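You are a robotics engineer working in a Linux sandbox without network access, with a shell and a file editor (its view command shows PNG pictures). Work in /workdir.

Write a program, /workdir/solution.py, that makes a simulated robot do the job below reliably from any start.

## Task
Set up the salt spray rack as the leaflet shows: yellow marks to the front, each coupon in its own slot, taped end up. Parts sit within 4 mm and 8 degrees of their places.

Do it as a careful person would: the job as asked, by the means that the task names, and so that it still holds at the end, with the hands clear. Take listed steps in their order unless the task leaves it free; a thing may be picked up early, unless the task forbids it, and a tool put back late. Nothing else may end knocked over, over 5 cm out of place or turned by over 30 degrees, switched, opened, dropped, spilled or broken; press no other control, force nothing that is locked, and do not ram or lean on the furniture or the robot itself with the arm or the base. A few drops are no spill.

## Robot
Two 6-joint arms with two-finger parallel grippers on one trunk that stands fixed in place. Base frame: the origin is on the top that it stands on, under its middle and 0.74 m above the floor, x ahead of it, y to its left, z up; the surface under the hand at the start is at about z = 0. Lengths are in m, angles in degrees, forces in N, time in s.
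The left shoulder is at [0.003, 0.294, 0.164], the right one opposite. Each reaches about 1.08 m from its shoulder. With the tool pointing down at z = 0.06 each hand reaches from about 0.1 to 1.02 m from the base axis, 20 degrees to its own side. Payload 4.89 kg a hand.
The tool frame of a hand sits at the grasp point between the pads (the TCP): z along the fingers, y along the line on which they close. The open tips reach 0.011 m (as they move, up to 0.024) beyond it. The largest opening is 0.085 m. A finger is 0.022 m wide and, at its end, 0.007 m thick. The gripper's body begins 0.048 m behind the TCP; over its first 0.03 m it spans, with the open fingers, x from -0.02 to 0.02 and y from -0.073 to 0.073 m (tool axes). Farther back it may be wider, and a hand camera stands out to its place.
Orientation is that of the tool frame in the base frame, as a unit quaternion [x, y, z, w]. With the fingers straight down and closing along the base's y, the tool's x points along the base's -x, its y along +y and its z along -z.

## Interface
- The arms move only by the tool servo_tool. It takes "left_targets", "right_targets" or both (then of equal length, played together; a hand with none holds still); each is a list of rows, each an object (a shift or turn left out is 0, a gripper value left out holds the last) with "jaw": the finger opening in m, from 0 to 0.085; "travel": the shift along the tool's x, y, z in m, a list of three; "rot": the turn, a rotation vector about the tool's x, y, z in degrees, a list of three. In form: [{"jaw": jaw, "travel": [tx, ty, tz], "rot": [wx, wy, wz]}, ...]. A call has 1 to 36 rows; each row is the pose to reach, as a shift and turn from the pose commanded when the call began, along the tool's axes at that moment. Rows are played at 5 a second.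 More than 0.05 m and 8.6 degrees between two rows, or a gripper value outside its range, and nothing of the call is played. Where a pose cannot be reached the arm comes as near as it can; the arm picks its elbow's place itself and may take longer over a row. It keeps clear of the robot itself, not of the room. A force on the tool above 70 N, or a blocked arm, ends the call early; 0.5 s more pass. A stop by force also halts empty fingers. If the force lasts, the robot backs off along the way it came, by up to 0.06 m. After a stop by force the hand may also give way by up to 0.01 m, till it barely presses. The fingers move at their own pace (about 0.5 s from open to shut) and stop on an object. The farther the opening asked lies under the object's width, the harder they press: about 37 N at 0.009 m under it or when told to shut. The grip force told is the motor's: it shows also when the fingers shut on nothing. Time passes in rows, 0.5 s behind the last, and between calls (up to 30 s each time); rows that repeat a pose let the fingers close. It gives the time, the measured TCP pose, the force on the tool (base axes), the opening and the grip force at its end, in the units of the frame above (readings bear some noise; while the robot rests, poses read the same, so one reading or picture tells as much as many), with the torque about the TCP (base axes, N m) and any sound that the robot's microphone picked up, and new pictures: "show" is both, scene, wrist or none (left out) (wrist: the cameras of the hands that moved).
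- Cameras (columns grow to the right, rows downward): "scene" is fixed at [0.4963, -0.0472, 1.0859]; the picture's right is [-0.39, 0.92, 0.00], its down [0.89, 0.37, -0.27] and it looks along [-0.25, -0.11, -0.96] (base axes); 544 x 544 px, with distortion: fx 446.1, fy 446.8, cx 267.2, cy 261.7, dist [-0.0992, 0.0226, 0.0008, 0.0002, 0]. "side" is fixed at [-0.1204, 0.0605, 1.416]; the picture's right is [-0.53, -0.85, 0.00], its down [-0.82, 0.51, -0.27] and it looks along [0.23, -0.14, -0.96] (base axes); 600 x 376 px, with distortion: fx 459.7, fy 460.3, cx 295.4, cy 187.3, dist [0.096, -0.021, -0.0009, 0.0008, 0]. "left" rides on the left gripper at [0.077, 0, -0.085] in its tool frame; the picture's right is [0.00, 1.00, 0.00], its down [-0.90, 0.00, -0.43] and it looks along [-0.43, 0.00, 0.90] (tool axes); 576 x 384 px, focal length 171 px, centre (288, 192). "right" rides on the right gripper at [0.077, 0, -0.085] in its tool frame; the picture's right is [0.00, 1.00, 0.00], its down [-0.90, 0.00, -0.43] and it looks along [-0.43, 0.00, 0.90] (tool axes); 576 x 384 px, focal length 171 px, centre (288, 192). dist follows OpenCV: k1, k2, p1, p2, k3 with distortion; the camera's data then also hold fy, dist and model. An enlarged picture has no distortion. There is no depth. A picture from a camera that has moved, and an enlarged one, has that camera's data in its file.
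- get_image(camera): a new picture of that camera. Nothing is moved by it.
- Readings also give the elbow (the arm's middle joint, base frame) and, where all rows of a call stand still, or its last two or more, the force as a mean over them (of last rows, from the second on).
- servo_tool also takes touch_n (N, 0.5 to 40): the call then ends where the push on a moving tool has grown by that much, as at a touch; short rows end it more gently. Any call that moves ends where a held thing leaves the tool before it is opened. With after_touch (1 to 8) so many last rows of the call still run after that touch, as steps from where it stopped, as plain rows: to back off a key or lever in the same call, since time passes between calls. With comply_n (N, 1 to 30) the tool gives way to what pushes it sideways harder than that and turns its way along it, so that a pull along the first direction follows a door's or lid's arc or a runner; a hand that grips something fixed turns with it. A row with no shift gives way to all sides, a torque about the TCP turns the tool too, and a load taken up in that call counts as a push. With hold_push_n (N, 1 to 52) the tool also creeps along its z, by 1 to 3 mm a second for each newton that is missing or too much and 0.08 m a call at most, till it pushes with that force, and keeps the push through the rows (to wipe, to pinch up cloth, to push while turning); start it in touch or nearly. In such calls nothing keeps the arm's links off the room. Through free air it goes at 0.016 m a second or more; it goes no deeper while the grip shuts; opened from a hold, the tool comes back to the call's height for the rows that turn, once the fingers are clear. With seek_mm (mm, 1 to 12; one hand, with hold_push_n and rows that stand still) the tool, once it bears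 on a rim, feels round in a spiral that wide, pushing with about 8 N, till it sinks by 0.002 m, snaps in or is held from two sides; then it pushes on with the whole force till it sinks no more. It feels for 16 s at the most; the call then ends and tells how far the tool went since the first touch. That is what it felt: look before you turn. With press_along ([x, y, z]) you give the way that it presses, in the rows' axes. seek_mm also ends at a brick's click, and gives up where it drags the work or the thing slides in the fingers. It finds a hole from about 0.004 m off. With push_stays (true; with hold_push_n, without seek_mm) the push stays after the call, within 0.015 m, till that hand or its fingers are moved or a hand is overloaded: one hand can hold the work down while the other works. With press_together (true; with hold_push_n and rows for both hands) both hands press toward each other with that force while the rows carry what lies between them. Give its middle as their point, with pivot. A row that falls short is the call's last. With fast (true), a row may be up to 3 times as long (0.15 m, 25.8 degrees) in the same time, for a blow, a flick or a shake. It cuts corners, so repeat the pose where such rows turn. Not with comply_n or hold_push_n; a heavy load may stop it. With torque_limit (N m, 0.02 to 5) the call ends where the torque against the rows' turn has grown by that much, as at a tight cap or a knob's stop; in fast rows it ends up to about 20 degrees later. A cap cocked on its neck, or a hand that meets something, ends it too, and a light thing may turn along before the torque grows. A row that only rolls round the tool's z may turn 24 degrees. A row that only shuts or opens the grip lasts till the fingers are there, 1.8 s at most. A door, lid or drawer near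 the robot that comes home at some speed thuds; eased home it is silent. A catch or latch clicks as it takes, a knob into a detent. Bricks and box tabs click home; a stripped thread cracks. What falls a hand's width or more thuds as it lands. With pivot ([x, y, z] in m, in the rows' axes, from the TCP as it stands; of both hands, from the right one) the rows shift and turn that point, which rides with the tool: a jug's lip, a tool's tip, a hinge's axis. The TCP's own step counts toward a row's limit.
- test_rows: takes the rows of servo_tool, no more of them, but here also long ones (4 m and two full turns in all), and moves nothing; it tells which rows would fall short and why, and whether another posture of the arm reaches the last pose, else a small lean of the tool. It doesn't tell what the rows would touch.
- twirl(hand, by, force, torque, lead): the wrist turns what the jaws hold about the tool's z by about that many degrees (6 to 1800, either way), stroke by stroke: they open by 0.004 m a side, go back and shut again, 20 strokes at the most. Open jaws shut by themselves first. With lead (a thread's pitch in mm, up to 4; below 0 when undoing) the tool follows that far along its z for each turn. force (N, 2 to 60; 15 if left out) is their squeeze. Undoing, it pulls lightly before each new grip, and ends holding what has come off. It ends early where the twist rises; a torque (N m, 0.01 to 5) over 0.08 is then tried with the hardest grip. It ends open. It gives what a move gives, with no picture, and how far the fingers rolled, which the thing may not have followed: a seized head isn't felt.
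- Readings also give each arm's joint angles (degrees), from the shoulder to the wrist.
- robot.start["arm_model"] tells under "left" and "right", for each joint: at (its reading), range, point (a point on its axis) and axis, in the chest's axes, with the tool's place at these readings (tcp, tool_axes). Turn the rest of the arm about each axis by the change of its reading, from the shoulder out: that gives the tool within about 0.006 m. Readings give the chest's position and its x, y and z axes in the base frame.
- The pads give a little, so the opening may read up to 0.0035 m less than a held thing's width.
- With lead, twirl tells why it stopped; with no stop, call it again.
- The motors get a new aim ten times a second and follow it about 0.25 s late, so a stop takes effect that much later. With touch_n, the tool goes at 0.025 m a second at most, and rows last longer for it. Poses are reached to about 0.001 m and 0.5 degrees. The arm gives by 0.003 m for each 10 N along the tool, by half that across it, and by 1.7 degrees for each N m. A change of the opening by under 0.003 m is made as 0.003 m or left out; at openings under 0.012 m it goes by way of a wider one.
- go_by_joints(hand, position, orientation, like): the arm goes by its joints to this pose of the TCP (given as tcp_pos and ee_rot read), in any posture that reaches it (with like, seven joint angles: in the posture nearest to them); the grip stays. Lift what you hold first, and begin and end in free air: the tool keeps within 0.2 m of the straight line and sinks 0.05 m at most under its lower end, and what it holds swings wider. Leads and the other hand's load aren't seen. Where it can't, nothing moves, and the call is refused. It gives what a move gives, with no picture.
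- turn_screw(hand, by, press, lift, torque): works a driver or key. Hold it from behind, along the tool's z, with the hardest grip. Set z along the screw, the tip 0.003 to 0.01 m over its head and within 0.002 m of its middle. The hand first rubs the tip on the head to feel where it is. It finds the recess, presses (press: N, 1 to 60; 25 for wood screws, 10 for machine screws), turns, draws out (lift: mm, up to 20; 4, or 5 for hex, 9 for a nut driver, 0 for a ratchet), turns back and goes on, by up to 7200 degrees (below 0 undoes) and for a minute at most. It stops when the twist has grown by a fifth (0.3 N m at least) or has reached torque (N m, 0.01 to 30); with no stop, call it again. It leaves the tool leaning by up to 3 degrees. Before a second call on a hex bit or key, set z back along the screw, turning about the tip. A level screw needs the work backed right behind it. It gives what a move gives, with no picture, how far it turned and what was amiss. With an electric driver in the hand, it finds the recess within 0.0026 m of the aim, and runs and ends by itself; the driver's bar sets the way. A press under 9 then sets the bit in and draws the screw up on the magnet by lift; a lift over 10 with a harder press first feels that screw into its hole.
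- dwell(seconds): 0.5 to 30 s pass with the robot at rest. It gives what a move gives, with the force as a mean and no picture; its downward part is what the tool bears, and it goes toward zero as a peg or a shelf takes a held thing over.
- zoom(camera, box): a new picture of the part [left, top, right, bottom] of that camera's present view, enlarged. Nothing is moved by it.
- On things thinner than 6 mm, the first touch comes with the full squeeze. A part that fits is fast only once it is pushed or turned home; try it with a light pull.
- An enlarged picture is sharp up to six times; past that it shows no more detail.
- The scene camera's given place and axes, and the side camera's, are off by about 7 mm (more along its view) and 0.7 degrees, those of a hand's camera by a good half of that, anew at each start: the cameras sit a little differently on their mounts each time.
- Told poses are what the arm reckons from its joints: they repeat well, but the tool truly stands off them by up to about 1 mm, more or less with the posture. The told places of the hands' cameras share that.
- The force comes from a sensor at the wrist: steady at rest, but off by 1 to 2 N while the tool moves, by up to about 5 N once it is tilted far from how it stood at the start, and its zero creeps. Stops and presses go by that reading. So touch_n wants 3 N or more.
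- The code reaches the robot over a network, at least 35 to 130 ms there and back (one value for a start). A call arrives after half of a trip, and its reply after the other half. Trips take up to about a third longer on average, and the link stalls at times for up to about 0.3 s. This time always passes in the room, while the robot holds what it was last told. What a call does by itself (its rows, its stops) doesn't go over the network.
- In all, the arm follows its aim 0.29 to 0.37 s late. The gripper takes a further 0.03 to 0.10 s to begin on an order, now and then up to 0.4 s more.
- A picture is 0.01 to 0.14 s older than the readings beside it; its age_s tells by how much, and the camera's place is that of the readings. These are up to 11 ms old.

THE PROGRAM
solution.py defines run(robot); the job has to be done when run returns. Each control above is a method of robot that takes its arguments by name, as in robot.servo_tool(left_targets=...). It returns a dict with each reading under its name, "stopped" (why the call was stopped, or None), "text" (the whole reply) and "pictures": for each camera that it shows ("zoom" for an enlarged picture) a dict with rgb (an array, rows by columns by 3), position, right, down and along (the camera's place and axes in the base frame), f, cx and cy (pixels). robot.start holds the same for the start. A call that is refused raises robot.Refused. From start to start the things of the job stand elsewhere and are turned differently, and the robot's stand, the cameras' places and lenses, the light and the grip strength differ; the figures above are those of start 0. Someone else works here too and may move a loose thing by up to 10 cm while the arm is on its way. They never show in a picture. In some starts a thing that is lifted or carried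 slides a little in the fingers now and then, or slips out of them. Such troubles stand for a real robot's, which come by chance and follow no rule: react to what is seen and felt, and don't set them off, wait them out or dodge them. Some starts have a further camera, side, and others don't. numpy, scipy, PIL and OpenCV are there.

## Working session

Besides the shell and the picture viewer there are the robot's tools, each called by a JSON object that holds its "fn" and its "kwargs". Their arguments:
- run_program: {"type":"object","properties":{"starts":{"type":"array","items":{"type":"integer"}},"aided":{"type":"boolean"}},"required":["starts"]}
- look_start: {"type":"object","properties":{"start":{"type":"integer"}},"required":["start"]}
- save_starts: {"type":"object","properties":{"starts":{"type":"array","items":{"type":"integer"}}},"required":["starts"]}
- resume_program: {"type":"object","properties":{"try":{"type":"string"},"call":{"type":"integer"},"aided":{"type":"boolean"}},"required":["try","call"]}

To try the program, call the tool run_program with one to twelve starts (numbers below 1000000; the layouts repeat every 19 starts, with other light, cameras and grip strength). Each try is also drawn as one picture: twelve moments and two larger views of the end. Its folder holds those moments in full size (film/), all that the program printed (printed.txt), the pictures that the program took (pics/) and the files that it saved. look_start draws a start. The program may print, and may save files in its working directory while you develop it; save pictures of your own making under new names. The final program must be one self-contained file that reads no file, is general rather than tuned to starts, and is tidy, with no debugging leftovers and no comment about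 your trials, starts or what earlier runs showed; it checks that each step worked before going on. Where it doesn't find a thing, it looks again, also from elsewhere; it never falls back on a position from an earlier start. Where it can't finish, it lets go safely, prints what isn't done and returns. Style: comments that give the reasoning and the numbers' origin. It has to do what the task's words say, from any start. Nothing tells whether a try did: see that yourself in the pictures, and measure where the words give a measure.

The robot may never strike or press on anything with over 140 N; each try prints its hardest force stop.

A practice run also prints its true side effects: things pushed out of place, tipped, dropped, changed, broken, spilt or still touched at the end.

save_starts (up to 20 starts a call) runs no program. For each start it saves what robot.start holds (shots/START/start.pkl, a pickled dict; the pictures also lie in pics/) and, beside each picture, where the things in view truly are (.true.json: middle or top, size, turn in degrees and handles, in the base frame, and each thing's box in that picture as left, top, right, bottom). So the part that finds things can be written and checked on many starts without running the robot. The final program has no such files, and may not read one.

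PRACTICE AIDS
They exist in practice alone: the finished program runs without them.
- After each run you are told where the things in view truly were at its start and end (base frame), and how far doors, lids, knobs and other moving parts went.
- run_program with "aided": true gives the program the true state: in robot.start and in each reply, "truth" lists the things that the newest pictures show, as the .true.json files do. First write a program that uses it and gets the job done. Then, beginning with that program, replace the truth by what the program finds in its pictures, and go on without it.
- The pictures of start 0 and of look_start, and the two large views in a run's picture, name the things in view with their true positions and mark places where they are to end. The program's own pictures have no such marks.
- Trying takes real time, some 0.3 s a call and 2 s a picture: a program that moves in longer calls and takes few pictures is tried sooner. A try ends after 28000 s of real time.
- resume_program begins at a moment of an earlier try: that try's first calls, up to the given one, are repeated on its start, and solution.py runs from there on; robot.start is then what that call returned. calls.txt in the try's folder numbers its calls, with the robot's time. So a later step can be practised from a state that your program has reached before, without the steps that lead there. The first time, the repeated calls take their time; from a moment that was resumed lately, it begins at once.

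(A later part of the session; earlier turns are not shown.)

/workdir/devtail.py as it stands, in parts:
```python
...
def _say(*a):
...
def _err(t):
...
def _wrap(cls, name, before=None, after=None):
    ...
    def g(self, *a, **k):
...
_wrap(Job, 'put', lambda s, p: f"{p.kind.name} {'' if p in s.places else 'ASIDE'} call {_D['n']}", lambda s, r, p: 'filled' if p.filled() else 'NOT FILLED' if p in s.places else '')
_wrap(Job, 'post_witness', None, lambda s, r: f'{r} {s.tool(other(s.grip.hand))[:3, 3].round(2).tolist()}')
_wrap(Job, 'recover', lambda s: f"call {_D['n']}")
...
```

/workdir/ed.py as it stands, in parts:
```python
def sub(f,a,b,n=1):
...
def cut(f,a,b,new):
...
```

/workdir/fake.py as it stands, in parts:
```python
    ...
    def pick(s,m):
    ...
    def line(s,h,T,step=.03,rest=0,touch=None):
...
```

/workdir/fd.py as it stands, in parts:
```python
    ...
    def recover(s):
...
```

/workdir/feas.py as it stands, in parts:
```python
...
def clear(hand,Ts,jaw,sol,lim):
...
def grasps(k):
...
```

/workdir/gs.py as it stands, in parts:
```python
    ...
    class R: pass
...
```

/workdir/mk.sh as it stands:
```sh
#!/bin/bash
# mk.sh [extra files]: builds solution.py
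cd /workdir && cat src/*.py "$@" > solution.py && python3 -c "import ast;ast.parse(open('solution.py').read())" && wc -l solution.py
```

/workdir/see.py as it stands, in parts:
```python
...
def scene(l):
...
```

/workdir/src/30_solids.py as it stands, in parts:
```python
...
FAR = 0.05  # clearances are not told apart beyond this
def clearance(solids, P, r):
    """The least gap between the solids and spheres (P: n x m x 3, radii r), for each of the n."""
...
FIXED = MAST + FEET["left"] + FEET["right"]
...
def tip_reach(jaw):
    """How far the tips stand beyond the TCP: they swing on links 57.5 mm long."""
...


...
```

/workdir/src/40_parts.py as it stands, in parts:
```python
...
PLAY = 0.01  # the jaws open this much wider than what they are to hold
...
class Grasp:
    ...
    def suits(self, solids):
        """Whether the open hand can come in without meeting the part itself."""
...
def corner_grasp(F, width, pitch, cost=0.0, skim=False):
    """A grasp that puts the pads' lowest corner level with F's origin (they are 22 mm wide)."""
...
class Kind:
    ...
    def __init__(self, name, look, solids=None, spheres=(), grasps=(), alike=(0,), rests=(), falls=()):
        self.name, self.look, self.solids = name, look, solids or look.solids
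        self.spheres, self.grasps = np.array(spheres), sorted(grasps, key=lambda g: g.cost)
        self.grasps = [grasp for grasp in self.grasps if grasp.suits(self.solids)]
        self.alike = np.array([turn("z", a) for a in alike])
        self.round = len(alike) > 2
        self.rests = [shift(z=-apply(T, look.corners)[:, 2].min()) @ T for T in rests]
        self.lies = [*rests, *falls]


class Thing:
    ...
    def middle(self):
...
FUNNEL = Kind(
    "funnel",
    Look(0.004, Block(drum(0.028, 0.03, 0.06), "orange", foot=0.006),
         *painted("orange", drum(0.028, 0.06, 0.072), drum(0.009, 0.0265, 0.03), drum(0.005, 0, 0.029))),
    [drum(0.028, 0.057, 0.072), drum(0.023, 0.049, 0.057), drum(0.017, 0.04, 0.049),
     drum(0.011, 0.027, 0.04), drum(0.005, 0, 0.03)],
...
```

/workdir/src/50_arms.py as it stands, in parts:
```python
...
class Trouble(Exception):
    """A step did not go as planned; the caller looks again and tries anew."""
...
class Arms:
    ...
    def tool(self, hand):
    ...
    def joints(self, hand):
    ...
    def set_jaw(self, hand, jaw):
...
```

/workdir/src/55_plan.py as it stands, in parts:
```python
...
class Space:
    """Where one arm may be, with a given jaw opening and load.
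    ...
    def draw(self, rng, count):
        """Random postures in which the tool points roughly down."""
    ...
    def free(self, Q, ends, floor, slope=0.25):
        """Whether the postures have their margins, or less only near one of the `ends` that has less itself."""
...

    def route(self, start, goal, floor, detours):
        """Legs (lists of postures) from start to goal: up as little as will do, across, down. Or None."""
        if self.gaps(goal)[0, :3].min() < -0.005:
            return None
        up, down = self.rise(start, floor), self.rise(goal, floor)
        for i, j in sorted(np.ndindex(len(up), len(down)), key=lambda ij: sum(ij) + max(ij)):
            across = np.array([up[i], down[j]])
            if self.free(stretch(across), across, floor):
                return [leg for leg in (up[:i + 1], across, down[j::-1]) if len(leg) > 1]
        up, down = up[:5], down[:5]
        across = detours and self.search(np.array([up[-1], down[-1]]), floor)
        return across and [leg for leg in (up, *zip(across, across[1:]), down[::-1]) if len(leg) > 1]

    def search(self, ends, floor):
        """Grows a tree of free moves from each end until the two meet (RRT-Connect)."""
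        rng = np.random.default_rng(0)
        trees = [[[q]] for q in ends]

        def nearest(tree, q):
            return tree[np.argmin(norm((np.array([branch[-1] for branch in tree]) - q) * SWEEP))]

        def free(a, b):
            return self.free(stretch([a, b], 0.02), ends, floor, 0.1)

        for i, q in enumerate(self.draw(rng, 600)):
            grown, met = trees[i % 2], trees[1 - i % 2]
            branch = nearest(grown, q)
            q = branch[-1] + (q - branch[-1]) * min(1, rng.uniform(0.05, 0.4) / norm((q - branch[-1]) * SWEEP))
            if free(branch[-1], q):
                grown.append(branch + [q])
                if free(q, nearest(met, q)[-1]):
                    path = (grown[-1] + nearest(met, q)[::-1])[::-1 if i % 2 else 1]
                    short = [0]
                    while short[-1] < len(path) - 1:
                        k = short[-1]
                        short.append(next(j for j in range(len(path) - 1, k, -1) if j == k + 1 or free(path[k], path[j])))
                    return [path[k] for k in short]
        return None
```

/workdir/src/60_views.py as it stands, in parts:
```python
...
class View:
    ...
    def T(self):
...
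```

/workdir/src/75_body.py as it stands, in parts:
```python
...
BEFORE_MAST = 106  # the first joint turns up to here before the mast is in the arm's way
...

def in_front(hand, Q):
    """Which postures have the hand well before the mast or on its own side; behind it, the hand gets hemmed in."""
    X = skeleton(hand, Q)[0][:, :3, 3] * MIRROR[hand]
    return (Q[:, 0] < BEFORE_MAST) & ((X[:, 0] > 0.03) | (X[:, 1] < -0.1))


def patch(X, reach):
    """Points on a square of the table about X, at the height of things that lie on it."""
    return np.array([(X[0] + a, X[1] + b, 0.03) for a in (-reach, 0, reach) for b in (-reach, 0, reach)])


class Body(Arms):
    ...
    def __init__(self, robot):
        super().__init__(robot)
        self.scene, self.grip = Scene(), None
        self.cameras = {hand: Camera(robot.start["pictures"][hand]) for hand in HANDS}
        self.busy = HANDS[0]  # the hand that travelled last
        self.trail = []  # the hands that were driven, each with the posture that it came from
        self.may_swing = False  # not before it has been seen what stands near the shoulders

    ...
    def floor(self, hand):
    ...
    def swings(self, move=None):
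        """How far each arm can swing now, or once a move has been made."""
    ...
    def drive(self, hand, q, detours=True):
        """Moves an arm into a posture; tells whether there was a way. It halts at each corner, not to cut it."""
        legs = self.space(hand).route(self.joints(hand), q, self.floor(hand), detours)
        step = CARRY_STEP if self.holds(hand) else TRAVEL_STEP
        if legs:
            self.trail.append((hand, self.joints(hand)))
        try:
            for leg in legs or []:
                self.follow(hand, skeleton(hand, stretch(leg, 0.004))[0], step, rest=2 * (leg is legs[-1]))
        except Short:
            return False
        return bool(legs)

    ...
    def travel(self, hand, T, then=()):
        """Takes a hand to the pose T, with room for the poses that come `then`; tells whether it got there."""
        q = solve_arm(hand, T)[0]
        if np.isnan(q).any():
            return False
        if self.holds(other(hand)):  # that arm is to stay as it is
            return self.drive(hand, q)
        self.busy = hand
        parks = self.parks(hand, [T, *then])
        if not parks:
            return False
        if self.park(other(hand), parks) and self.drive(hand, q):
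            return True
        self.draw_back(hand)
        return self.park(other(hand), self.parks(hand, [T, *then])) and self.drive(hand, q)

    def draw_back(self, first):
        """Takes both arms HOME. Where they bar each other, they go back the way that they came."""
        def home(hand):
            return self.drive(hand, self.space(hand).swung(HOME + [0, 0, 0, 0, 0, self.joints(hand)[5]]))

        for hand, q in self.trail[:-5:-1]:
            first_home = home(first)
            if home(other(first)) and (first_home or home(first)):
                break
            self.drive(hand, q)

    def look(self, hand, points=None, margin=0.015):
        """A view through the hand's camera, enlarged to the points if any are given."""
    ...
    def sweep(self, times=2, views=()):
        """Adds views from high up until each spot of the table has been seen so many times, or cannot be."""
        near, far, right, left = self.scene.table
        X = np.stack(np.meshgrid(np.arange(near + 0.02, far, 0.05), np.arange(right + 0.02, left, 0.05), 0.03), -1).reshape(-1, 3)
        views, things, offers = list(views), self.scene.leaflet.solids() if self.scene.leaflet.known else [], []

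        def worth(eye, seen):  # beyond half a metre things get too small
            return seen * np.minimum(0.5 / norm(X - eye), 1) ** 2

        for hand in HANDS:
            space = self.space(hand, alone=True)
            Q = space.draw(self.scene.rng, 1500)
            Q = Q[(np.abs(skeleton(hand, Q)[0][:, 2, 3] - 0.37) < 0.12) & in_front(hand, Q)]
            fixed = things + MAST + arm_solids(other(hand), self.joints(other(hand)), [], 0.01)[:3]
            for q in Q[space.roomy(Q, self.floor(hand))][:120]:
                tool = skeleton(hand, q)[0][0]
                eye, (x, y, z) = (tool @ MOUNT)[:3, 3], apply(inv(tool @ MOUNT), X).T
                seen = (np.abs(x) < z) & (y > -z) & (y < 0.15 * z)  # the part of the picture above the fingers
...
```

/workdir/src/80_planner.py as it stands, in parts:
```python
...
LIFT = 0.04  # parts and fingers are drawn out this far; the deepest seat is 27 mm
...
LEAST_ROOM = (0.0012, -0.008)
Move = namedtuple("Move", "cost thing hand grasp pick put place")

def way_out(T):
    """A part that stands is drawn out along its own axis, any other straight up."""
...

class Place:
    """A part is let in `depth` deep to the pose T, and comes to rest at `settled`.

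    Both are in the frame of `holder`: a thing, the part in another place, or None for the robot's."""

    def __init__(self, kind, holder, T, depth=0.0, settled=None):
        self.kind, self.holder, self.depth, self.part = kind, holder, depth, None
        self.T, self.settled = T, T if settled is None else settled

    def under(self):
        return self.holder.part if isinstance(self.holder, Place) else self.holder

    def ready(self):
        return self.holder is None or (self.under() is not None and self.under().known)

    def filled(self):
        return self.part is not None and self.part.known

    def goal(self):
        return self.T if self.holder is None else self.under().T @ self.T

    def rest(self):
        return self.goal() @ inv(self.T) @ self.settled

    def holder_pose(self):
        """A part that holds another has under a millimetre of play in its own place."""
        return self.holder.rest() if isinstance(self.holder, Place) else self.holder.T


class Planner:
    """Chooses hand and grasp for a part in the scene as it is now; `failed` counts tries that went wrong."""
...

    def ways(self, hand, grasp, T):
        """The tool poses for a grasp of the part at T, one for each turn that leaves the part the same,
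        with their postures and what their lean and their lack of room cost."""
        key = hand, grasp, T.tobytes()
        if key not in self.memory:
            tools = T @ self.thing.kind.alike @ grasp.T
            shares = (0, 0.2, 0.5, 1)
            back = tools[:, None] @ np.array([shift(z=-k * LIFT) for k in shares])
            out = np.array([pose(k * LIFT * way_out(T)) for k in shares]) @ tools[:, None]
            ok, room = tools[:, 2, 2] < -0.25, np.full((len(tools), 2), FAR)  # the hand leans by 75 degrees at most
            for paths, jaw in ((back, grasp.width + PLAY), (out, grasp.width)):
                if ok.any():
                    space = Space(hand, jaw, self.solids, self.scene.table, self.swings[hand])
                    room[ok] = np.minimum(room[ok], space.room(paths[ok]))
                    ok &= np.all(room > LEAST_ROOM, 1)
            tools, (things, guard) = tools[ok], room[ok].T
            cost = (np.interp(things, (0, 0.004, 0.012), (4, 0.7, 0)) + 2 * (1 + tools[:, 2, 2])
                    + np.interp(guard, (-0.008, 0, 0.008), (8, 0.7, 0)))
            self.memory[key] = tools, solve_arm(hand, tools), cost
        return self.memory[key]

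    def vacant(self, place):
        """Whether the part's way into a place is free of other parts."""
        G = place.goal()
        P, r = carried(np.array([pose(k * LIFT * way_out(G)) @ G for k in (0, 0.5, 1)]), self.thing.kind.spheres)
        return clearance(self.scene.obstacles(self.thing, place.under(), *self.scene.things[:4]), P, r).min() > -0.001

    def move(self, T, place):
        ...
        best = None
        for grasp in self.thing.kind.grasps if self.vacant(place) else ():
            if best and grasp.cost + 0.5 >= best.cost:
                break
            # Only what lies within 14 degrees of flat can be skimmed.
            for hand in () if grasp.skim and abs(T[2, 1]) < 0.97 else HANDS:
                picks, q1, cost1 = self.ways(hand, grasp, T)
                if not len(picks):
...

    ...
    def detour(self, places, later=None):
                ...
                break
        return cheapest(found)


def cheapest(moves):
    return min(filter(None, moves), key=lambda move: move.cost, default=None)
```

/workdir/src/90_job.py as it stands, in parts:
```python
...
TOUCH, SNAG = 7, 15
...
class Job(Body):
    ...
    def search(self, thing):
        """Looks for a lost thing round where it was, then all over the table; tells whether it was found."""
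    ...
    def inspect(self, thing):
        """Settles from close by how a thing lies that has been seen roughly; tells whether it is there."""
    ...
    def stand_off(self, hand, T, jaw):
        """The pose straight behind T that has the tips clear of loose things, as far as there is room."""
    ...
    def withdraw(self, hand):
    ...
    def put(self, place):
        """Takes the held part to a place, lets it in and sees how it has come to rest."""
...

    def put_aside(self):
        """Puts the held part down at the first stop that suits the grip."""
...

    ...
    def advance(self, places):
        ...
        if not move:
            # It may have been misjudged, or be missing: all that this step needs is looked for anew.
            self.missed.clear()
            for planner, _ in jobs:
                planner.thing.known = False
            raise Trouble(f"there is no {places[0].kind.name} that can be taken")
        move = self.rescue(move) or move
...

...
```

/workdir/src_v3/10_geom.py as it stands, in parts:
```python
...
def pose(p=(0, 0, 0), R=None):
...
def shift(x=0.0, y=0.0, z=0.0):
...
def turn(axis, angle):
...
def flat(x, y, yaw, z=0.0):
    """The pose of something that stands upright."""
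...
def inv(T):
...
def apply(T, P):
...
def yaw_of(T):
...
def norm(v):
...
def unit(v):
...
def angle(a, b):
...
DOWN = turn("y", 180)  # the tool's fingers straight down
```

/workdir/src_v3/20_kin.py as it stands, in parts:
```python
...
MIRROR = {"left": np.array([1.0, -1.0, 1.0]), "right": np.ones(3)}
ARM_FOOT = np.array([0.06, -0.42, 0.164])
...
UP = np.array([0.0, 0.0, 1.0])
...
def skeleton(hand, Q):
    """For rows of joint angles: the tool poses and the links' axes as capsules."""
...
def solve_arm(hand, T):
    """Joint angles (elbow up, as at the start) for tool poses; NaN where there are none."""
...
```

```bash
cd /workdir && cat src/35_looks.py | sed -n 1,90p; cat ed.py
```

```text
# ------------------------------------------------------------------ how things look
class Block:
    """A painted convex piece of a thing: a box, or a cone about z with radii `foot` and `top`.

    A block without height is a mark on the one under it."""

    def __init__(self, solid, paint, foot=None):
        self.solid, self.paint = solid, paint
        x, y, z = solid.half
        if solid.round:
            a = np.radians(np.arange(0, 360, 6))
            top = x * np.column_stack([np.cos(a), np.sin(a)])
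            low = top * (1 if foot is None else foot / x)
            self.solid = Solid(solid.T, (low[0, 0], low[0, 0], z), round_=True)
        else:
            low = top = np.array([(x, y), (-x, y), (-x, -y), (x, -y)])
        self.low, self.top = (apply(solid.T, np.insert(c, 2, h, 1)) for c, h in ((low, -z), (top, z)))
        self.axis, self.mark = solid.T[:3, 2], z == 0

    def edges(self):
        """Each edge's ends, the normals of its two faces, and whether it only shows in outline."""
        low, top = self.low, self.top
        low2, top2 = np.roll(low, -1, 0), np.roll(top, -1, 0)
        up = np.tile(self.axis, (len(top), 1))
        if self.mark:
            return [(top, top2, up, 0 * up, False)]
        side = unit(np.cross(top2 - top, top - low))
        return [(top, top2, up, side, False), (low, low2, side, -up, False),
                (top, low, side, np.roll(side, 1, 0), self.solid.round)]

    def triangles(self):
        low, top = self.low, self.top
        low2, top2 = np.roll(low, -1, 0), np.roll(top, -1, 0)
        faces = [(top, top2, 0 * top + top.mean(0)), (low2, low, 0 * low + low.mean(0)),
                 (low, low2, top2), (low, top2, top)]
        return np.hstack(faces[:1] if self.mark else faces)


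class Look:
    """Points on a thing's edges, `spacing` apart, and points spread over its faces."""

    def __init__(self, spacing, *blocks):
        self.blocks = blocks
        self.corners = np.vstack([(b.low, b.top)[i] for b in blocks for i in (0, 1)])
        self.centre = (self.corners.min(0) + self.corners.max(0)) / 2
        self.size = norm(self.corners - self.centre).max()
        rng = np.random.default_rng(0)
        rims, spots = [], []
        for i, block in enumerate(blocks):
            for A, B, N1, N2, smooth in block.edges():
                for j, (a, b, n1, n2) in enumerate(zip(A, B, N1, N2)):
                    n = norm(b - a) / spacing
                    n = round(n) if n > 1 else int((j + 1) * n) - int(j * n)
                    rims += [(*(a + (k + 0.5) / n * (b - a)), *unit(b - a), *n1, *n2, smooth, i) for k in range(n)]
            a, b, c = block.triangles()
            N = np.cross(b - a, c - a) / 2
            area = norm(N).sum()
            # Small blocks get more than their share of points: they tell the most.
            n = int(70 * np.sqrt(area) / self.size) + 1
            t = np.searchsorted(np.cumsum(norm(N)), (np.arange(n) + 0.5) / n * area)
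            P = np.einsum("nk,knx->nx", rng.dirichlet((1, 1, 1), n), [a[t], b[t], c[t]])
            bare = np.all([o.solid.distance(P) > (0.0015 if o.mark else -0.0002)
                           for o in blocks if o is not block] + [np.ones(n, bool)], 0)
            spots += [(*p, *normal, i) for p, normal in zip(P[bare], unit(N[t][bare]))]
        rims, spots = np.array(rims), rng.permutation(spots)
        paints = np.array([PAINT_NAMES.index(b.paint) for b in blocks])
        self.rim, self.tangent, self.normal1, self.normal2 = np.split(rims[:, :12], 4, 1)
        self.smooth, self.rim_paint = rims[:, 12] > 0, paints[rims[:, 13].astype(int)]
        self.spot, self.spot_normal = spots[:, :3], spots[:, 3:6]
        self.spot_paint = paints[spots[:, 6].astype(int)]
        self.solids = [b.solid.moved(np.eye(4), -0.0001) for b in blocks if not b.mark]

    def outline(self, eye):
        """The edge points that face the eye, and which of them are creases between two faces in view."""
        ray = eye - self.rim
        first, second = np.sum(self.normal1 * ray, 1) > 0, np.sum(self.normal2 * ray, 1) > 0
        crease = first & second
        i = np.flatnonzero((first | second) & ~(crease & self.smooth))
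        # The edges run anticlockwise round their first face.
        outward = np.where(first[:, None], np.cross(self.tangent, self.normal1), np.cross(self.normal2, self.tangent))
        return i, outward[i], crease[i]
def sub(f,a,b,n=1):
    s=open('/workdir/src/'+f).read();assert s.count(a)>=1,(f,a);assert n==0 or s.count(a)==n,(f,a,s.count(a));open('/workdir/src/'+f,'w').write(s.replace(a,b))
def cut(f,a,b,new):
    s=open('/workdir/src/'+f).read();i=s.index(a);j=s.index(b,i) if b else len(s);open('/workdir/src/'+f,'w').write(s[:i]+new+s[j:])
```

```bash
cd /workdir && python3 - <<'E'
from ed import *
# rim grasps
sub('40_parts.py','''        self.spheres, self.grasps = np.array(spheres), sorted(grasps, key=lambda g: g.cost)
        self.grasps = [grasp for grasp in self.grasps if grasp.suits(self.solids)]
''','''        self.spheres, self.grasps = np.array(spheres), [grasp for grasp in grasps if grasp.suits(self.solids)]
''')
s=open('src/40_parts.py').read()
s+='''# One that has rolled against something is taken by its wall, with a finger in the mouth. The wall is
# 3 mm thick, and its curve keeps a flat pad 3 mm farther off.
FUNNEL.grasps += [corner_grasp(shift(0, y, 0.0625), 0.006, pitch, 6) for y in (-0.025, 0.025) for pitch in range(-30, 31, 15)]
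'''
open('src/40_parts.py','w').write(s)
sub('80_planner.py','''    def vacant(self, place):''','''    def grasps(self, T):
        """The grasps for the part at T, cheapest first. Only what lies within 14 degrees of flat can be skimmed."""
        return sorted((g for g in self.thing.kind.grasps if not g.skim or abs(T[2, 1]) > 0.97), key=lambda g: g.cost)

    def vacant(self, place):''')
sub('80_planner.py','''        for grasp in self.thing.kind.grasps if self.vacant(place) else ():''','''        for grasp in self.grasps(T) if self.vacant(place) else ():''')
sub('80_planner.py','''            # Only what lies within 14 degrees of flat can be skimmed.
            for hand in () if grasp.skim and abs(T[2, 1]) < 0.97 else HANDS:''','''            for hand in HANDS:''')
cut('80_planner.py','''    def ways(self, hand, grasp, T):''','''    def grasps(self''','''    def rate(self, hand, tools, *legs):
        """What the lean of these tool poses and the lack of room on their paths cost; infinite where they cannot be.

        A leg is a path for each pose, the jaw opening on it and the solids to keep off."""
        ok, room = tools[:, 2, 2] < -0.25, np.full((len(tools), 2), FAR)  # the hand leans by 75 degrees at most
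        for paths, jaw, solids in legs:
            if ok.any():
                space = Space(hand, jaw, solids, self.scene.table, self.swings[hand])
                room[ok] = np.minimum(room[ok], space.room(paths[ok]))
                ok &= np.all(room > LEAST_ROOM, 1)
        return (np.where(ok, 2 * (1 + tools[:, 2, 2]), np.inf) + np.interp(room[:, 0], (0, 0.004, 0.012), (4, 0.7, 0))
                + np.interp(room[:, 1], (-0.008, 0, 0.008), (8, 0.7, 0)))

    def ways(self, hand, grasp, T):
        """The tool poses for a grasp of the part at T, one for each turn that leaves the part the same,
        with their postures and their costs."""
        key = hand, grasp, T.tobytes()
        if key not in self.memory:
            tools = T @ self.thing.kind.alike @ grasp.T
            cost = self.rate(hand, tools, (tools[:, None] @ glide(-LIFT * UP), grasp.width + PLAY, self.solids),
                             (glide(LIFT * way_out(T)) @ tools[:, None], grasp.width, self.solids))
            ok = np.isfinite(cost)
            self.memory[key] = tools[ok], solve_arm(hand, tools[ok]), cost[ok]
        return self.memory[key]

''')
sub('80_planner.py','''class Place:''','''def glide(way):
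    """Shifts along a straight way, set closest where it begins."""
    return np.array([pose(share * way) for share in (0, 0.2, 0.5, 1)])


class Place:''')
sub('80_planner.py','''np.array([pose(k * LIFT * way_out(G)) @ G for k in (0, 0.5, 1)])''','''glide(LIFT * way_out(G)) @ G''')
sub('80_planner.py','''Move = namedtuple(''','''# How the hand may be turned for a push: each way round, and upright or leaning to any side.
PUSHING = np.array([turn("z", side) @ turn("y", lean) @ turn("z", roll - side) @ DOWN for roll in range(0, 360, 90)
                    for lean in (0, 25, 50) for side in (range(0, 360, 45) if lean else (0,))])
Move = namedtuple(''')
sub('80_planner.py','''        return cheapest(found)

''','''        return cheapest(found)

    def ease(self, T):
        """What the cheapest grasp of the part at T costs."""
        least = np.inf
        for grasp in self.grasps(T):
            if grasp.cost < least:
                least = min(least, *(grasp.cost + self.ways(hand, grasp, T)[2].min(initial=np.inf) for hand in HANDS))
        return least

    def push(self, heading, far):
        """The move of shut fingertips that pushes the part so far along the table, or None."""
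        thing, (near, back, right, left) = self.thing, self.scene.table
        P = apply(thing.T, thing.look.rim)
        F = flat(*thing.middle()[:2], yaw_of(thing.T) + heading, P[:, 2].min())
        path = P + np.linspace(0, far, 10)[:, None, None] * F[:3, 0]
        room = clearance(self.solids + FIXED, path, 0)
        on_table = np.all((path[-1, :, :2] > (near, right)) & (path[-1, :, :2] < (back, left)))
        if not on_table or room.min() < np.clip(room[0] - 0.001, -0.002, 0.003):
            return None
        # The tips, 22 by 14 mm, come down 18 mm behind the part, and low enough not to tip it.
        x, y, z = apply(inv(F), P).T
        start = F @ shift(x[np.abs(y) < 0.02].min() - 0.018, 0, np.clip(0.4 * z.max(), 0.002, 0.008))
        tools = np.array([start @ shift(z=np.abs(R[2, :2]) @ (0.011, 0.007)) @ R @ shift(z=-tip_reach(0)) for R in PUSHING])
        along, goal = glide((far + 0.008) * F[:3, 0]) @ tools[:, None], pose(far * F[:3, 0]) @ thing.T
        legs = ((tools[:, None] @ glide(-LIFT * UP), 0, self.solids + thing.solids()), (along, 0, self.solids),
                (along[:, -1:] @ glide(-LIFT * UP), 0, self.solids))
        costs = {hand: self.rate(hand, tools, *legs) for hand in HANDS}
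        return cheapest(Move(cost, thing, hand, None, tools[i], along[i, -1], Place(thing.kind, None, goal))
                        for hand in HANDS for i, cost in enumerate(costs[hand]) if np.isfinite(cost))

    def shove(self):
        """A short push to where the part is much easier to grasp, or None.

        Pushed askew it may spin, and chance has a say so that a push that did not help is not repeated."""
        offers, now = [], self.ease(self.thing.T)
        for heading in range(0, 360, 30):
            for far in (0.03, 0.06, 0.09):
                move = self.push(heading, far)
                then = self.ease(move.place.T) if move else np.inf
                if then < now - 3:
                    offers.append(move._replace(cost=move.cost + then + (heading % 90 > 0) + self.scene.rng.uniform()))
        return cheapest(offers)

''')
sub('90_job.py','''    def put_aside(self):''','''    def dislodge(self, thing):
        """Pushes a part that no grasp fits out of its tight spot, if it can; it is then to be looked for anew."""
        move = self.inspect(thing) and Planner(self, thing, self.failed).shove()
        thing.known = False
        if not move:
            return
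        hand = move.hand
        self.set_jaw(hand, 0)
        if not self.travel(hand, self.stand_off(hand, move.pick, 0), [move.pick, move.put]):
            raise Trouble(f"there is no way to the {thing.name}")
        if not self.line(hand, move.pick, 0.005, touch=TOUCH):
            self.line(hand, move.put, 0.005, touch=TOUCH)
            self.line(hand, pose(0.008 * unit(move.pick[:3, 3] - move.put[:3, 3])) @ self.tool(hand), 0.005)
            thing.T = move.place.T
        self.withdraw(hand)

    def put_aside(self):''')
sub('90_job.py','''            # It may have been misjudged, or be missing: all that this step needs is looked for anew.
            self.missed.clear()
            for planner, _ in jobs:
                planner.thing.known = False
''','''            # What this step needs may be missing, misjudged or hemmed in.
            self.missed.clear()
            for planner, _ in jobs:
                self.dislodge(planner.thing)
''')
# views and retracing
cut('75_body.py','def in_front(hand, Q):','def patch(','''def at_large(hand, Q):
    """Which postures have the hand neither behind the mast nor over the other shoulder, where it gets hemmed in."""
    X = skeleton(hand, Q)[0][:, :3, 3] * MIRROR[hand]
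    return ((Q[:, 0] < BEFORE_MAST) & ((X[:, 0] > 0.03) | (X[:, 1] < -0.1))
            & (norm(X[:, :2] - ARM_FOOT[:2] * (1, -1)) > 0.22))


''')
sub('75_body.py','in_front(','at_large(',0)
sub('75_body.py','''each with the posture that it came from''','''each with the corners of its way, last first''')
sub('75_body.py','''        legs = self.space(hand).route(self.joints(hand), q, self.floor(hand), detours)
''','''        came = [corner for arm, corners in self.trail[:-9:-1] if arm == hand for corner in corners]
        legs = self.space(hand).route(self.joints(hand), q, self.floor(hand), detours, came)
''')
sub('75_body.py','''self.trail.append((hand, self.joints(hand)))''','''self.trail.append((hand, [leg[0] for leg in legs[::-1]]))''')
sub('75_body.py','''        for hand, q in self.trail[:-5:-1]:''','''        for hand, corners in self.trail[:-5:-1]:''')
sub('75_body.py','''                break
            self.drive(hand, q)
''','''                break
            self.drive(hand, corners[-1])
''')
sub('55_plan.py','def route(self, start, goal, floor, detours):','def route(self, start, goal, floor, detours, came):')
sub('55_plan.py','self.search(np.array([up[-1], down[-1]]), floor)','self.search(np.array([up[-1], down[-1]]), floor, came)')
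sub('55_plan.py','''    def search(self, ends, floor):
        """Grows a tree of free moves from each end until the two meet (RRT-Connect)."""''','''    def search(self, ends, floor, came):
        """Grows a tree of free moves from each end until the two meet (RRT-Connect).

        The first tree begins with the postures by which the arm `came`."""''')
sub('55_plan.py','''        for i, q in enumerate(self.draw(rng, 600)):
            grown, met = trees[i % 2], trees[1 - i % 2]
            branch = nearest(grown, q)''','''        for q in came:
            if free(nearest(trees[0], q)[-1], q):
                trees[0].append(nearest(trees[0], q) + [q])
        for i, q in enumerate(self.draw(rng, 600)):
            tree, met = trees[i % 2], trees[1 - i % 2]
            branch = nearest(tree, q)''')
sub('55_plan.py','grown.append(branch + [q])','tree.append(branch + [q])')
sub('55_plan.py','path = (grown[-1] +','path = (tree[-1] +')
s=open('devtail.py').read()
s=s.replace("_wrap(Job, 'post_witness'","_wrap(Planner, 'shove', None, lambda s, m: f'SHOVE {s.thing.name} ' + (f'{m.hand} cost {m.cost:.1f} by {(m.put - m.pick)[:3, 3] * 1e3} lean {angle(m.pick[:3, 2], -UP):.0f}' if m else 'None'))\n_wrap(Job, 'post_witness'")
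open('devtail.py','w').write(s)
E
./mk.sh devtail.py; export OMP_NUM_THREADS=1; cat > gs2.py <<'E'
from gs import *
from multiprocessing import Pool
A=[(n,'funnel') for n in(30,35,129,147)]+[(n,'collector') for n in(0,13,41,61,63,70)]+[(97,'coupon')]+[(n,'comb') for n in(52,55,77,90,104,112,116)]
with Pool(2) as p:
    for a,r in zip(A,p.map(one,A,1)): print(a[1],*r)
E
time python3 gs2.py; python3 fake.py 113 116 135 147 | cut -c1-330
```

```text
2377 solution.py
funnel NONE 30 foot 2 [0.12, -0.5, 0.02] 1
funnel ok 35 base 3 [0.34, 0.15, 0.02] 1
funnel SHOVE 129 foot 1 [0.09, -0.31, 0.02] 3
funnel ok 147 rest 2 [0.31, -0.47, 0.02] 0
collector SHOVE 0 foot 48 [0.17, -0.51, 0.02] 7
collector SHOVE 13 funnel 3 [0.29, -0.11, 0.02] 7
collector NONE 41 foot 1 [0.12, -0.33, 0.02] 1
collector NONE 61 base 1 [0.11, -0.09, 0.02] 2
collector SHOVE 63 mast 2 [0.07, 0.0, 0.02] 3
collector NONE 70 base 2 [0.09, 0.02, 0.02] 2
coupon SHOVE 97 funnel 6 [0.07, 0.11, 0.0] 2
comb SHOVE 52 collector 16 [0.21, -0.44, 0.01] 3
comb NONE 55 base 6 [0.36, 0.05, 0.01] 1
comb SHOVE 77 base 2 [0.31, -0.09, 0.01] 2
comb SHOVE 90 foot 5 [0.11, -0.53, 0.01] 2
comb SHOVE 104 rest 5 [0.41, -0.26, 0.01] 2
comb SHOVE 112 base 1 [0.24, -0.01, 0.01] 2
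comb SHOVE 116 funnel 2 [0.29, -0.2, 0.01] 2
113 0 14s 481 comb:r1.9 comb:l2.2 red:l0.5 purp:r0.7 nick:l0.9 blac:l1.0 gree:l0.6 bras:l0.8 coll:l0.3 coll:l0.7 funn:r0.4 funn:l0.3 {} []
116 0 33s 591 comb:l1.7 comb:r1.7 red:r0.6 purp:r0.9 nick:r0.7 blac:l1.1 bras:l0.9 gree:l0.9 coll:l0.3 coll:r4.3 funn:r0.2 funn:l0.9 {'Trouble: there is no comb that can be taken.': 1} []
135 0 25s 575 comb:l1.8 comb:r1.7 red:r0.6 purp:r0.7 blac:r0.5 nick:r0.6 bras:r0.4 gree:r0.9 coll:r0.4 coll:l1.6 funn:r0.6 funn:r1.0 {'Trouble: there is no comb that can be taken.': 1} []
147 0 23s 536 comb:l1.8 comb:r1.9 red:r0.5 purp:r0.7 blac:r0.5 nick:r0.8 bras:l0.8 gree:l0.9 coll:r0.4 coll:l0.8 funn:r0.5 funn:l1.3 {'Trouble: there is no comb that can be taken.': 1} []
real	0m25.786s
user	0m47.496s
sys	0m0.241s
```

```bash
cd /workdir && cat > dbg3.py <<'E'

def inject(j):
    # forces pushes after the survey, and rim grasps for the funnels
    survey = Job.survey; ease = Planner.ease
    def survey2(s):
        survey(s)
        for t in (s.scene.things[4], s.scene.things[8], s.scene.things[6], s.scene.things[6]):
            if not t.known: s.search(t)
            Planner.ease = lambda p, T: np.inf if T is p.thing.T else ease(p, T)
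            try: s.dislodge(t)
            except Trouble: s.recover()
            Planner.ease = ease
            _say('SHOVED to', _err(t))
    Job.survey = survey2
    for g in FUNNEL.grasps:
        if g.width == 0.006: g.cost -= 6
        else: g.cost += 8
E
./mk.sh devtail.py dbg3.py
```

```text
2394 solution.py
```

{"fn": "run_program", "kwargs": {"starts": [36,23,24,25,29], "aided": true}}

```text
start 36: the program ran to its end; ended at 1384 s after 713 calls; force stops 0; side effects: none; picture: runs/021_start36/film.png
truly, at the start (base frame, m): salt rack base middle [0.171, 0.245, 0.017], turned 5.0 degrees; brass test coupon middle [0.426, 0.477, 0.042], turned -114.0 degrees; black test coupon middle [0.398, 0.579, 0.042], turned -114.0 degrees; red test coupon middle [0.393, 0.402, 0.042], turned -114.0 degrees; green test coupon middle [0.331, 0.429, 0.042], turned -114.0 degrees; nickel test coupon middle [0.46, 0.551, 0.042], turned -114.0 degrees; purple test coupon middle [0.364, 0.504, 0.042], turned -114.0 degrees; slotted comb middle [0.287, -0.24, 0.013], turned -101.0 degrees; fog collector middle [0.259, -0.01, 0.038], turned -143.0 degrees; fog funnel middle [0.137, 0.074, 0.036], turned -53.0 degrees; slotted comb middle [0.019, -0.116, 0.013], turned 135.0 degrees; fog collector middle [0.272, -0.114, 0.038], turned 41.0 degrees; fog funnel middle [0.315, 0.074, 0.036], turned 10.0 degrees; leaflet middle [0.6, 0.037, 0.133], turned -88.0 degrees; funnel rest middle [0.41, -0.16, 0.017], turned -90.0 degrees; coupon stand middle [0.395, 0.49, 0.01], turned -114.0 degrees
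truly, at the end (base frame, m): salt rack base middle [0.171, 0.245, 0.017], turned 5.0 degrees; brass test coupon middle [0.13, 0.222, 0.058], turned 5.0 degrees; black test coupon middle [0.127, 0.251, 0.058], turned 5.0 degrees; red test coupon middle [0.124, 0.281, 0.058], turned -175.0 degrees; green test coupon middle [0.217, 0.229, 0.058], turned -175.0 degrees; nickel test coupon middle [0.214, 0.259, 0.058], turned 5.0 degrees; purple test coupon middle [0.211, 0.289, 0.058], turned -175.0 degrees; slotted comb middle [0.215, 0.249, 0.031], turned 5.0 degrees; fog collector middle [0.046, 0.234, 0.056], turned -128.0 degrees; fog funnel middle [0.047, 0.233, 0.103], turned -71.0 degrees; slotted comb middle [0.128, 0.241, 0.031], turned 5.0 degrees; fog collector middle [0.296, 0.256, 0.056], turned -175.0 degrees; fog funnel middle [0.296, 0.256, 0.103], turned -67.0 degrees
Trouble: the funnel has slipped out.
The rack is set up.

start 23: the program ran to its end; ended at 1289 s after 674 calls; force stops 0; side effects: none; picture: runs/021_start23/film.png
truly, at the start (base frame, m): salt rack base middle [0.285, 0.154, 0.017], turned -89.0 degrees; brass test coupon middle [0.363, 0.48, 0.042], turned -112.0 degrees; black test coupon middle [0.331, 0.581, 0.042], turned -112.0 degrees; red test coupon middle [0.332, 0.404, 0.042], turned -112.0 degrees; green test coupon middle [0.269, 0.429, 0.042], turned -112.0 degrees; nickel test coupon middle [0.394, 0.556, 0.042], turned -112.0 degrees; purple test coupon middle [0.3, 0.505, 0.042], turned -112.0 degrees; slotted comb middle [0.461, -0.336, 0.013], turned -108.0 degrees; fog collector middle [0.301, -0.043, 0.038], turned 164.0 degrees; fog funnel middle [0.033, -0.165, 0.036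], turned 105.0 degrees; slotted comb middle [0.17, -0.124, 0.013], turned -147.0 degrees; fog collector middle [0.138, 0.093, 0.038], turned 13.0 degrees; fog funnel middle [0.449, -0.012, 0.036], turned 121.0 degrees; leaflet middle [0.618, 0.111, 0.133], turned -92.0 degrees; funnel rest middle [0.41, -0.16, 0.017], turned -90.0 degrees; coupon stand middle [0.331, 0.492, 0.01], turned -112.0 degrees
truly, at the end (base frame, m): salt rack base middle [0.285, 0.154, 0.017], turned -89.0 degrees; brass test coupon middle [0.264, 0.199, 0.058], turned -89.0 degrees; black test coupon middle [0.294, 0.2, 0.058], turned 91.0 degrees; red test coupon middle [0.324, 0.2, 0.058], turned -89.0 degrees; green test coupon middle [0.265, 0.11, 0.058], turned -89.0 degrees; nickel test coupon middle [0.295, 0.11, 0.058], turned -89.0 degrees; purple test coupon middle [0.325, 0.111, 0.058], turned -89.0 degrees; slotted comb middle [0.285, 0.111, 0.031], turned -89.0 degrees; fog collector middle [0.287, 0.029, 0.056], turned 166.0 degrees; fog funnel middle [0.286, 0.029, 0.103], turned 44.0 degrees; slotted comb middle [0.284, 0.199, 0.031], turned -89.0 degrees; fog collector middle [0.283, 0.28, 0.056], turned 14.0 degrees; fog funnel middle [0.284, 0.28, 0.103], turned -39.0 degrees; coupon stand middle [0.331, 0.493, 0.01], turned -112.0 degrees
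Trouble: there is no way to the funnel.
The rack is set up.

start 24: the program ran to its end; ended at 1121 s after 599 calls; force stops 0; side effects: none; picture: runs/021_start24/film.png
truly, at the start (base frame, m): salt rack base middle [0.264, 0.008, 0.017], turned -90.0 degrees; brass test coupon middle [0.285, 0.329, 0.042], turned -106.0 degrees; black test coupon middle [0.242, 0.427, 0.042], turned -106.0 degrees; red test coupon middle [0.263, 0.25, 0.042], turned -106.0 degrees; green test coupon middle [0.197, 0.269, 0.042], turned -106.0 degrees; nickel test coupon middle [0.307, 0.408, 0.042], turned -106.0 degrees; purple test coupon middle [0.22, 0.348, 0.042], turned -106.0 degrees; slotted comb middle [0.135, -0.028, 0.013], turned -12.0 degrees; fog collector middle [0.414, -0.485, 0.038], turned -130.0 degrees; fog funnel middle [0.428, 0.084, 0.036], turned -141.0 degrees; slotted comb middle [0.298, -0.349, 0.013], turned -95.0 degrees; fog collector middle [0.208, -0.516, 0.038], turned 129.0 degrees; fog funnel middle [0.395, -0.057, 0.036], turned 33.0 degrees; leaflet middle [0.594, 0.074, 0.133], turned -89.0 degrees; funnel rest middle [0.41, -0.31, 0.017], turned -90.0 degrees
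truly, at the end (base frame, m): salt rack base middle [0.264, 0.008, 0.017], turned -90.0 degrees; brass test coupon middle [0.244, 0.052, 0.058], turned -90.0 degrees; black test coupon middle [0.274, 0.052, 0.058], turned -90.0 degrees; red test coupon middle [0.304, 0.051, 0.058], turned -90.0 degrees; green test coupon middle [0.245, -0.036, 0.058], turned -90.0 degrees; nickel test coupon middle [0.275, -0.036, 0.058], turned -90.0 degrees; purple test coupon middle [0.305, -0.036, 0.058], turned -90.0 degrees; slotted comb middle [0.264, 0.052, 0.031], turned -90.0 degrees; fog collector middle [0.264, -0.118, 0.056], turned -70.0 degrees; fog funnel middle [0.264, 0.133, 0.103], turned -127.0 degrees; slotted comb middle [0.264, -0.036, 0.031], turned -90.0 degrees; fog collector middle [0.264, 0.132, 0.056], turned -93.0 degrees; fog funnel middle [0.264, -0.118, 0.103], turned 171.0 degrees; funnel rest middle [0.41, -0.31, 0.017], turned -90.0 degrees
The rack is set up.

start 25: the program ran to its end; ended at 1192 s after 610 calls; force stops 0; side effects: none; picture: runs/021_start25/film.png
truly, at the start (base frame, m): salt rack base middle [0.229, 0.035, 0.017], turned -145.0 degrees; brass test coupon middle [0.332, 0.374, 0.042], turned -58.0 degrees; black test coupon middle [0.231, 0.407, 0.042], turned -58.0 degrees; red test coupon middle [0.376, 0.305, 0.042], turned -58.0 degrees; green test coupon middle [0.319, 0.268, 0.042], turned -58.0 degrees; nickel test coupon middle [0.289, 0.443, 0.042], turned -58.0 degrees; purple test coupon middle [0.275, 0.337, 0.042], turned -58.0 degrees; slotted comb middle [0.075, -0.211, 0.013], turned -40.0 degrees; fog collector middle [0.286, -0.457, 0.038], turned -88.0 degrees; fog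 funnel middle [0.202, -0.369, 0.036], turned 103.0 degrees; slotted comb middle [0.302, -0.335, 0.013], turned -164.0 degrees; fog collector middle [0.229, -0.227, 0.038], turned 139.0 degrees; fog funnel middle [0.602, -0.286, 0.036], turned 63.0 degrees; leaflet middle [0.591, 0.011, 0.133], turned -92.0 degrees; funnel rest middle [0.41, -0.26, 0.017], turned -90.0 degrees; coupon stand middle [0.304, 0.356, 0.01], turned -58.0 degrees
truly, at the end (base frame, m): salt rack base middle [0.229, 0.035, 0.017], turned -145.0 degrees; brass test coupon middle [0.254, 0.076, 0.058], turned -145.0 degrees; black test coupon middle [0.271, 0.051, 0.058], turned -145.0 degrees; red test coupon middle [0.288, 0.026, 0.058], turned -145.0 degrees; green test coupon middle [0.182, 0.026, 0.058], turned -145.0 degrees; nickel test coupon middle [0.199, 0.001, 0.058], turned -145.0 degrees; purple test coupon middle [0.216, -0.024, 0.058], turned -145.0 degrees; slotted comb middle [0.193, 0.01, 0.031], turned -145.0 degrees; fog collector middle [0.332, 0.105, 0.056], turned 17.0 degrees; fog funnel middle [0.126, -0.036, 0.103], turned -79.0 degrees; slotted comb middle [0.265, 0.06, 0.031], turned -145.0 degrees; fog collector middle [0.127, -0.036, 0.056], turned 143.0 degrees; fog funnel middle [0.332, 0.105, 0.103], turned 35.0 degrees
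The rack is set up.

start 29: the program ran to its end; ended at 1245 s after 682 calls; force stops 0; side effects: none; picture: runs/021_start29/film.png
truly, at the start (base frame, m): salt rack base middle [0.266, 0.042, 0.017], turned -92.0 degrees; brass test coupon middle [0.394, 0.381, 0.042], turned -121.0 degrees; black test coupon middle [0.378, 0.486, 0.042], turned -121.0 degrees; red test coupon middle [0.351, 0.311, 0.042], turned -121.0 degrees; green test coupon middle [0.293, 0.346, 0.042], turned -121.0 degrees; nickel test coupon middle [0.436, 0.451, 0.042], turned -121.0 degrees; purple test coupon middle [0.335, 0.416, 0.042], turned -121.0 degrees; slotted comb middle [0.232, -0.183, 0.013], turned -109.0 degrees; fog collector middle [0.479, -0.247, 0.038], turned -167.0 degrees; fog funnel middle [0.408, -0.056, 0.036], turned 119.0 degrees; slotted comb middle [0.187, -0.338, 0.013], turned -109.0 degrees; fog collector middle [0.297, -0.27, 0.038], turned -142.0 degrees; fog funnel middle [0.399, -0.16, 0.036], turned -65.0 degrees; leaflet middle [0.596, 0.032, 0.133], turned -81.0 degrees; coupon stand middle [0.364, 0.399, 0.01], turned -121.0 degrees; funnel rest middle [0.411, -0.248, 0.017], turned -82.0 degrees
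truly, at the end (base frame, m): salt rack base middle [0.266, 0.042, 0.017], turned -92.0 degrees; brass test coupon middle [0.248, 0.086, 0.058], turned -92.0 degrees; black test coupon middle [0.278, 0.085, 0.058], turned 88.0 degrees; red test coupon middle [0.308, 0.085, 0.058], turned -92.0 degrees; green test coupon middle [0.245, -0.002, 0.058], turned 88.0 degrees; nickel test coupon middle [0.275, -0.003, 0.058], turned -92.0 degrees; purple test coupon middle [0.305, -0.003, 0.058], turned 88.0 degrees; slotted comb middle [0.264, -0.002, 0.031], turned -92.0 degrees; fog collector middle [0.271, 0.168, 0.056], turned -107.0 degrees; fog funnel middle [0.261, -0.084, 0.103], turned 104.0 degrees; slotted comb middle [0.267, 0.086, 0.031], turned -92.0 degrees; fog collector middle [0.262, -0.083, 0.056], turned -129.0 degrees; fog funnel middle [0.271, 0.168, 0.103], turned 72.0 degrees
Trouble: the green has slipped out.
The rack is set up.
```

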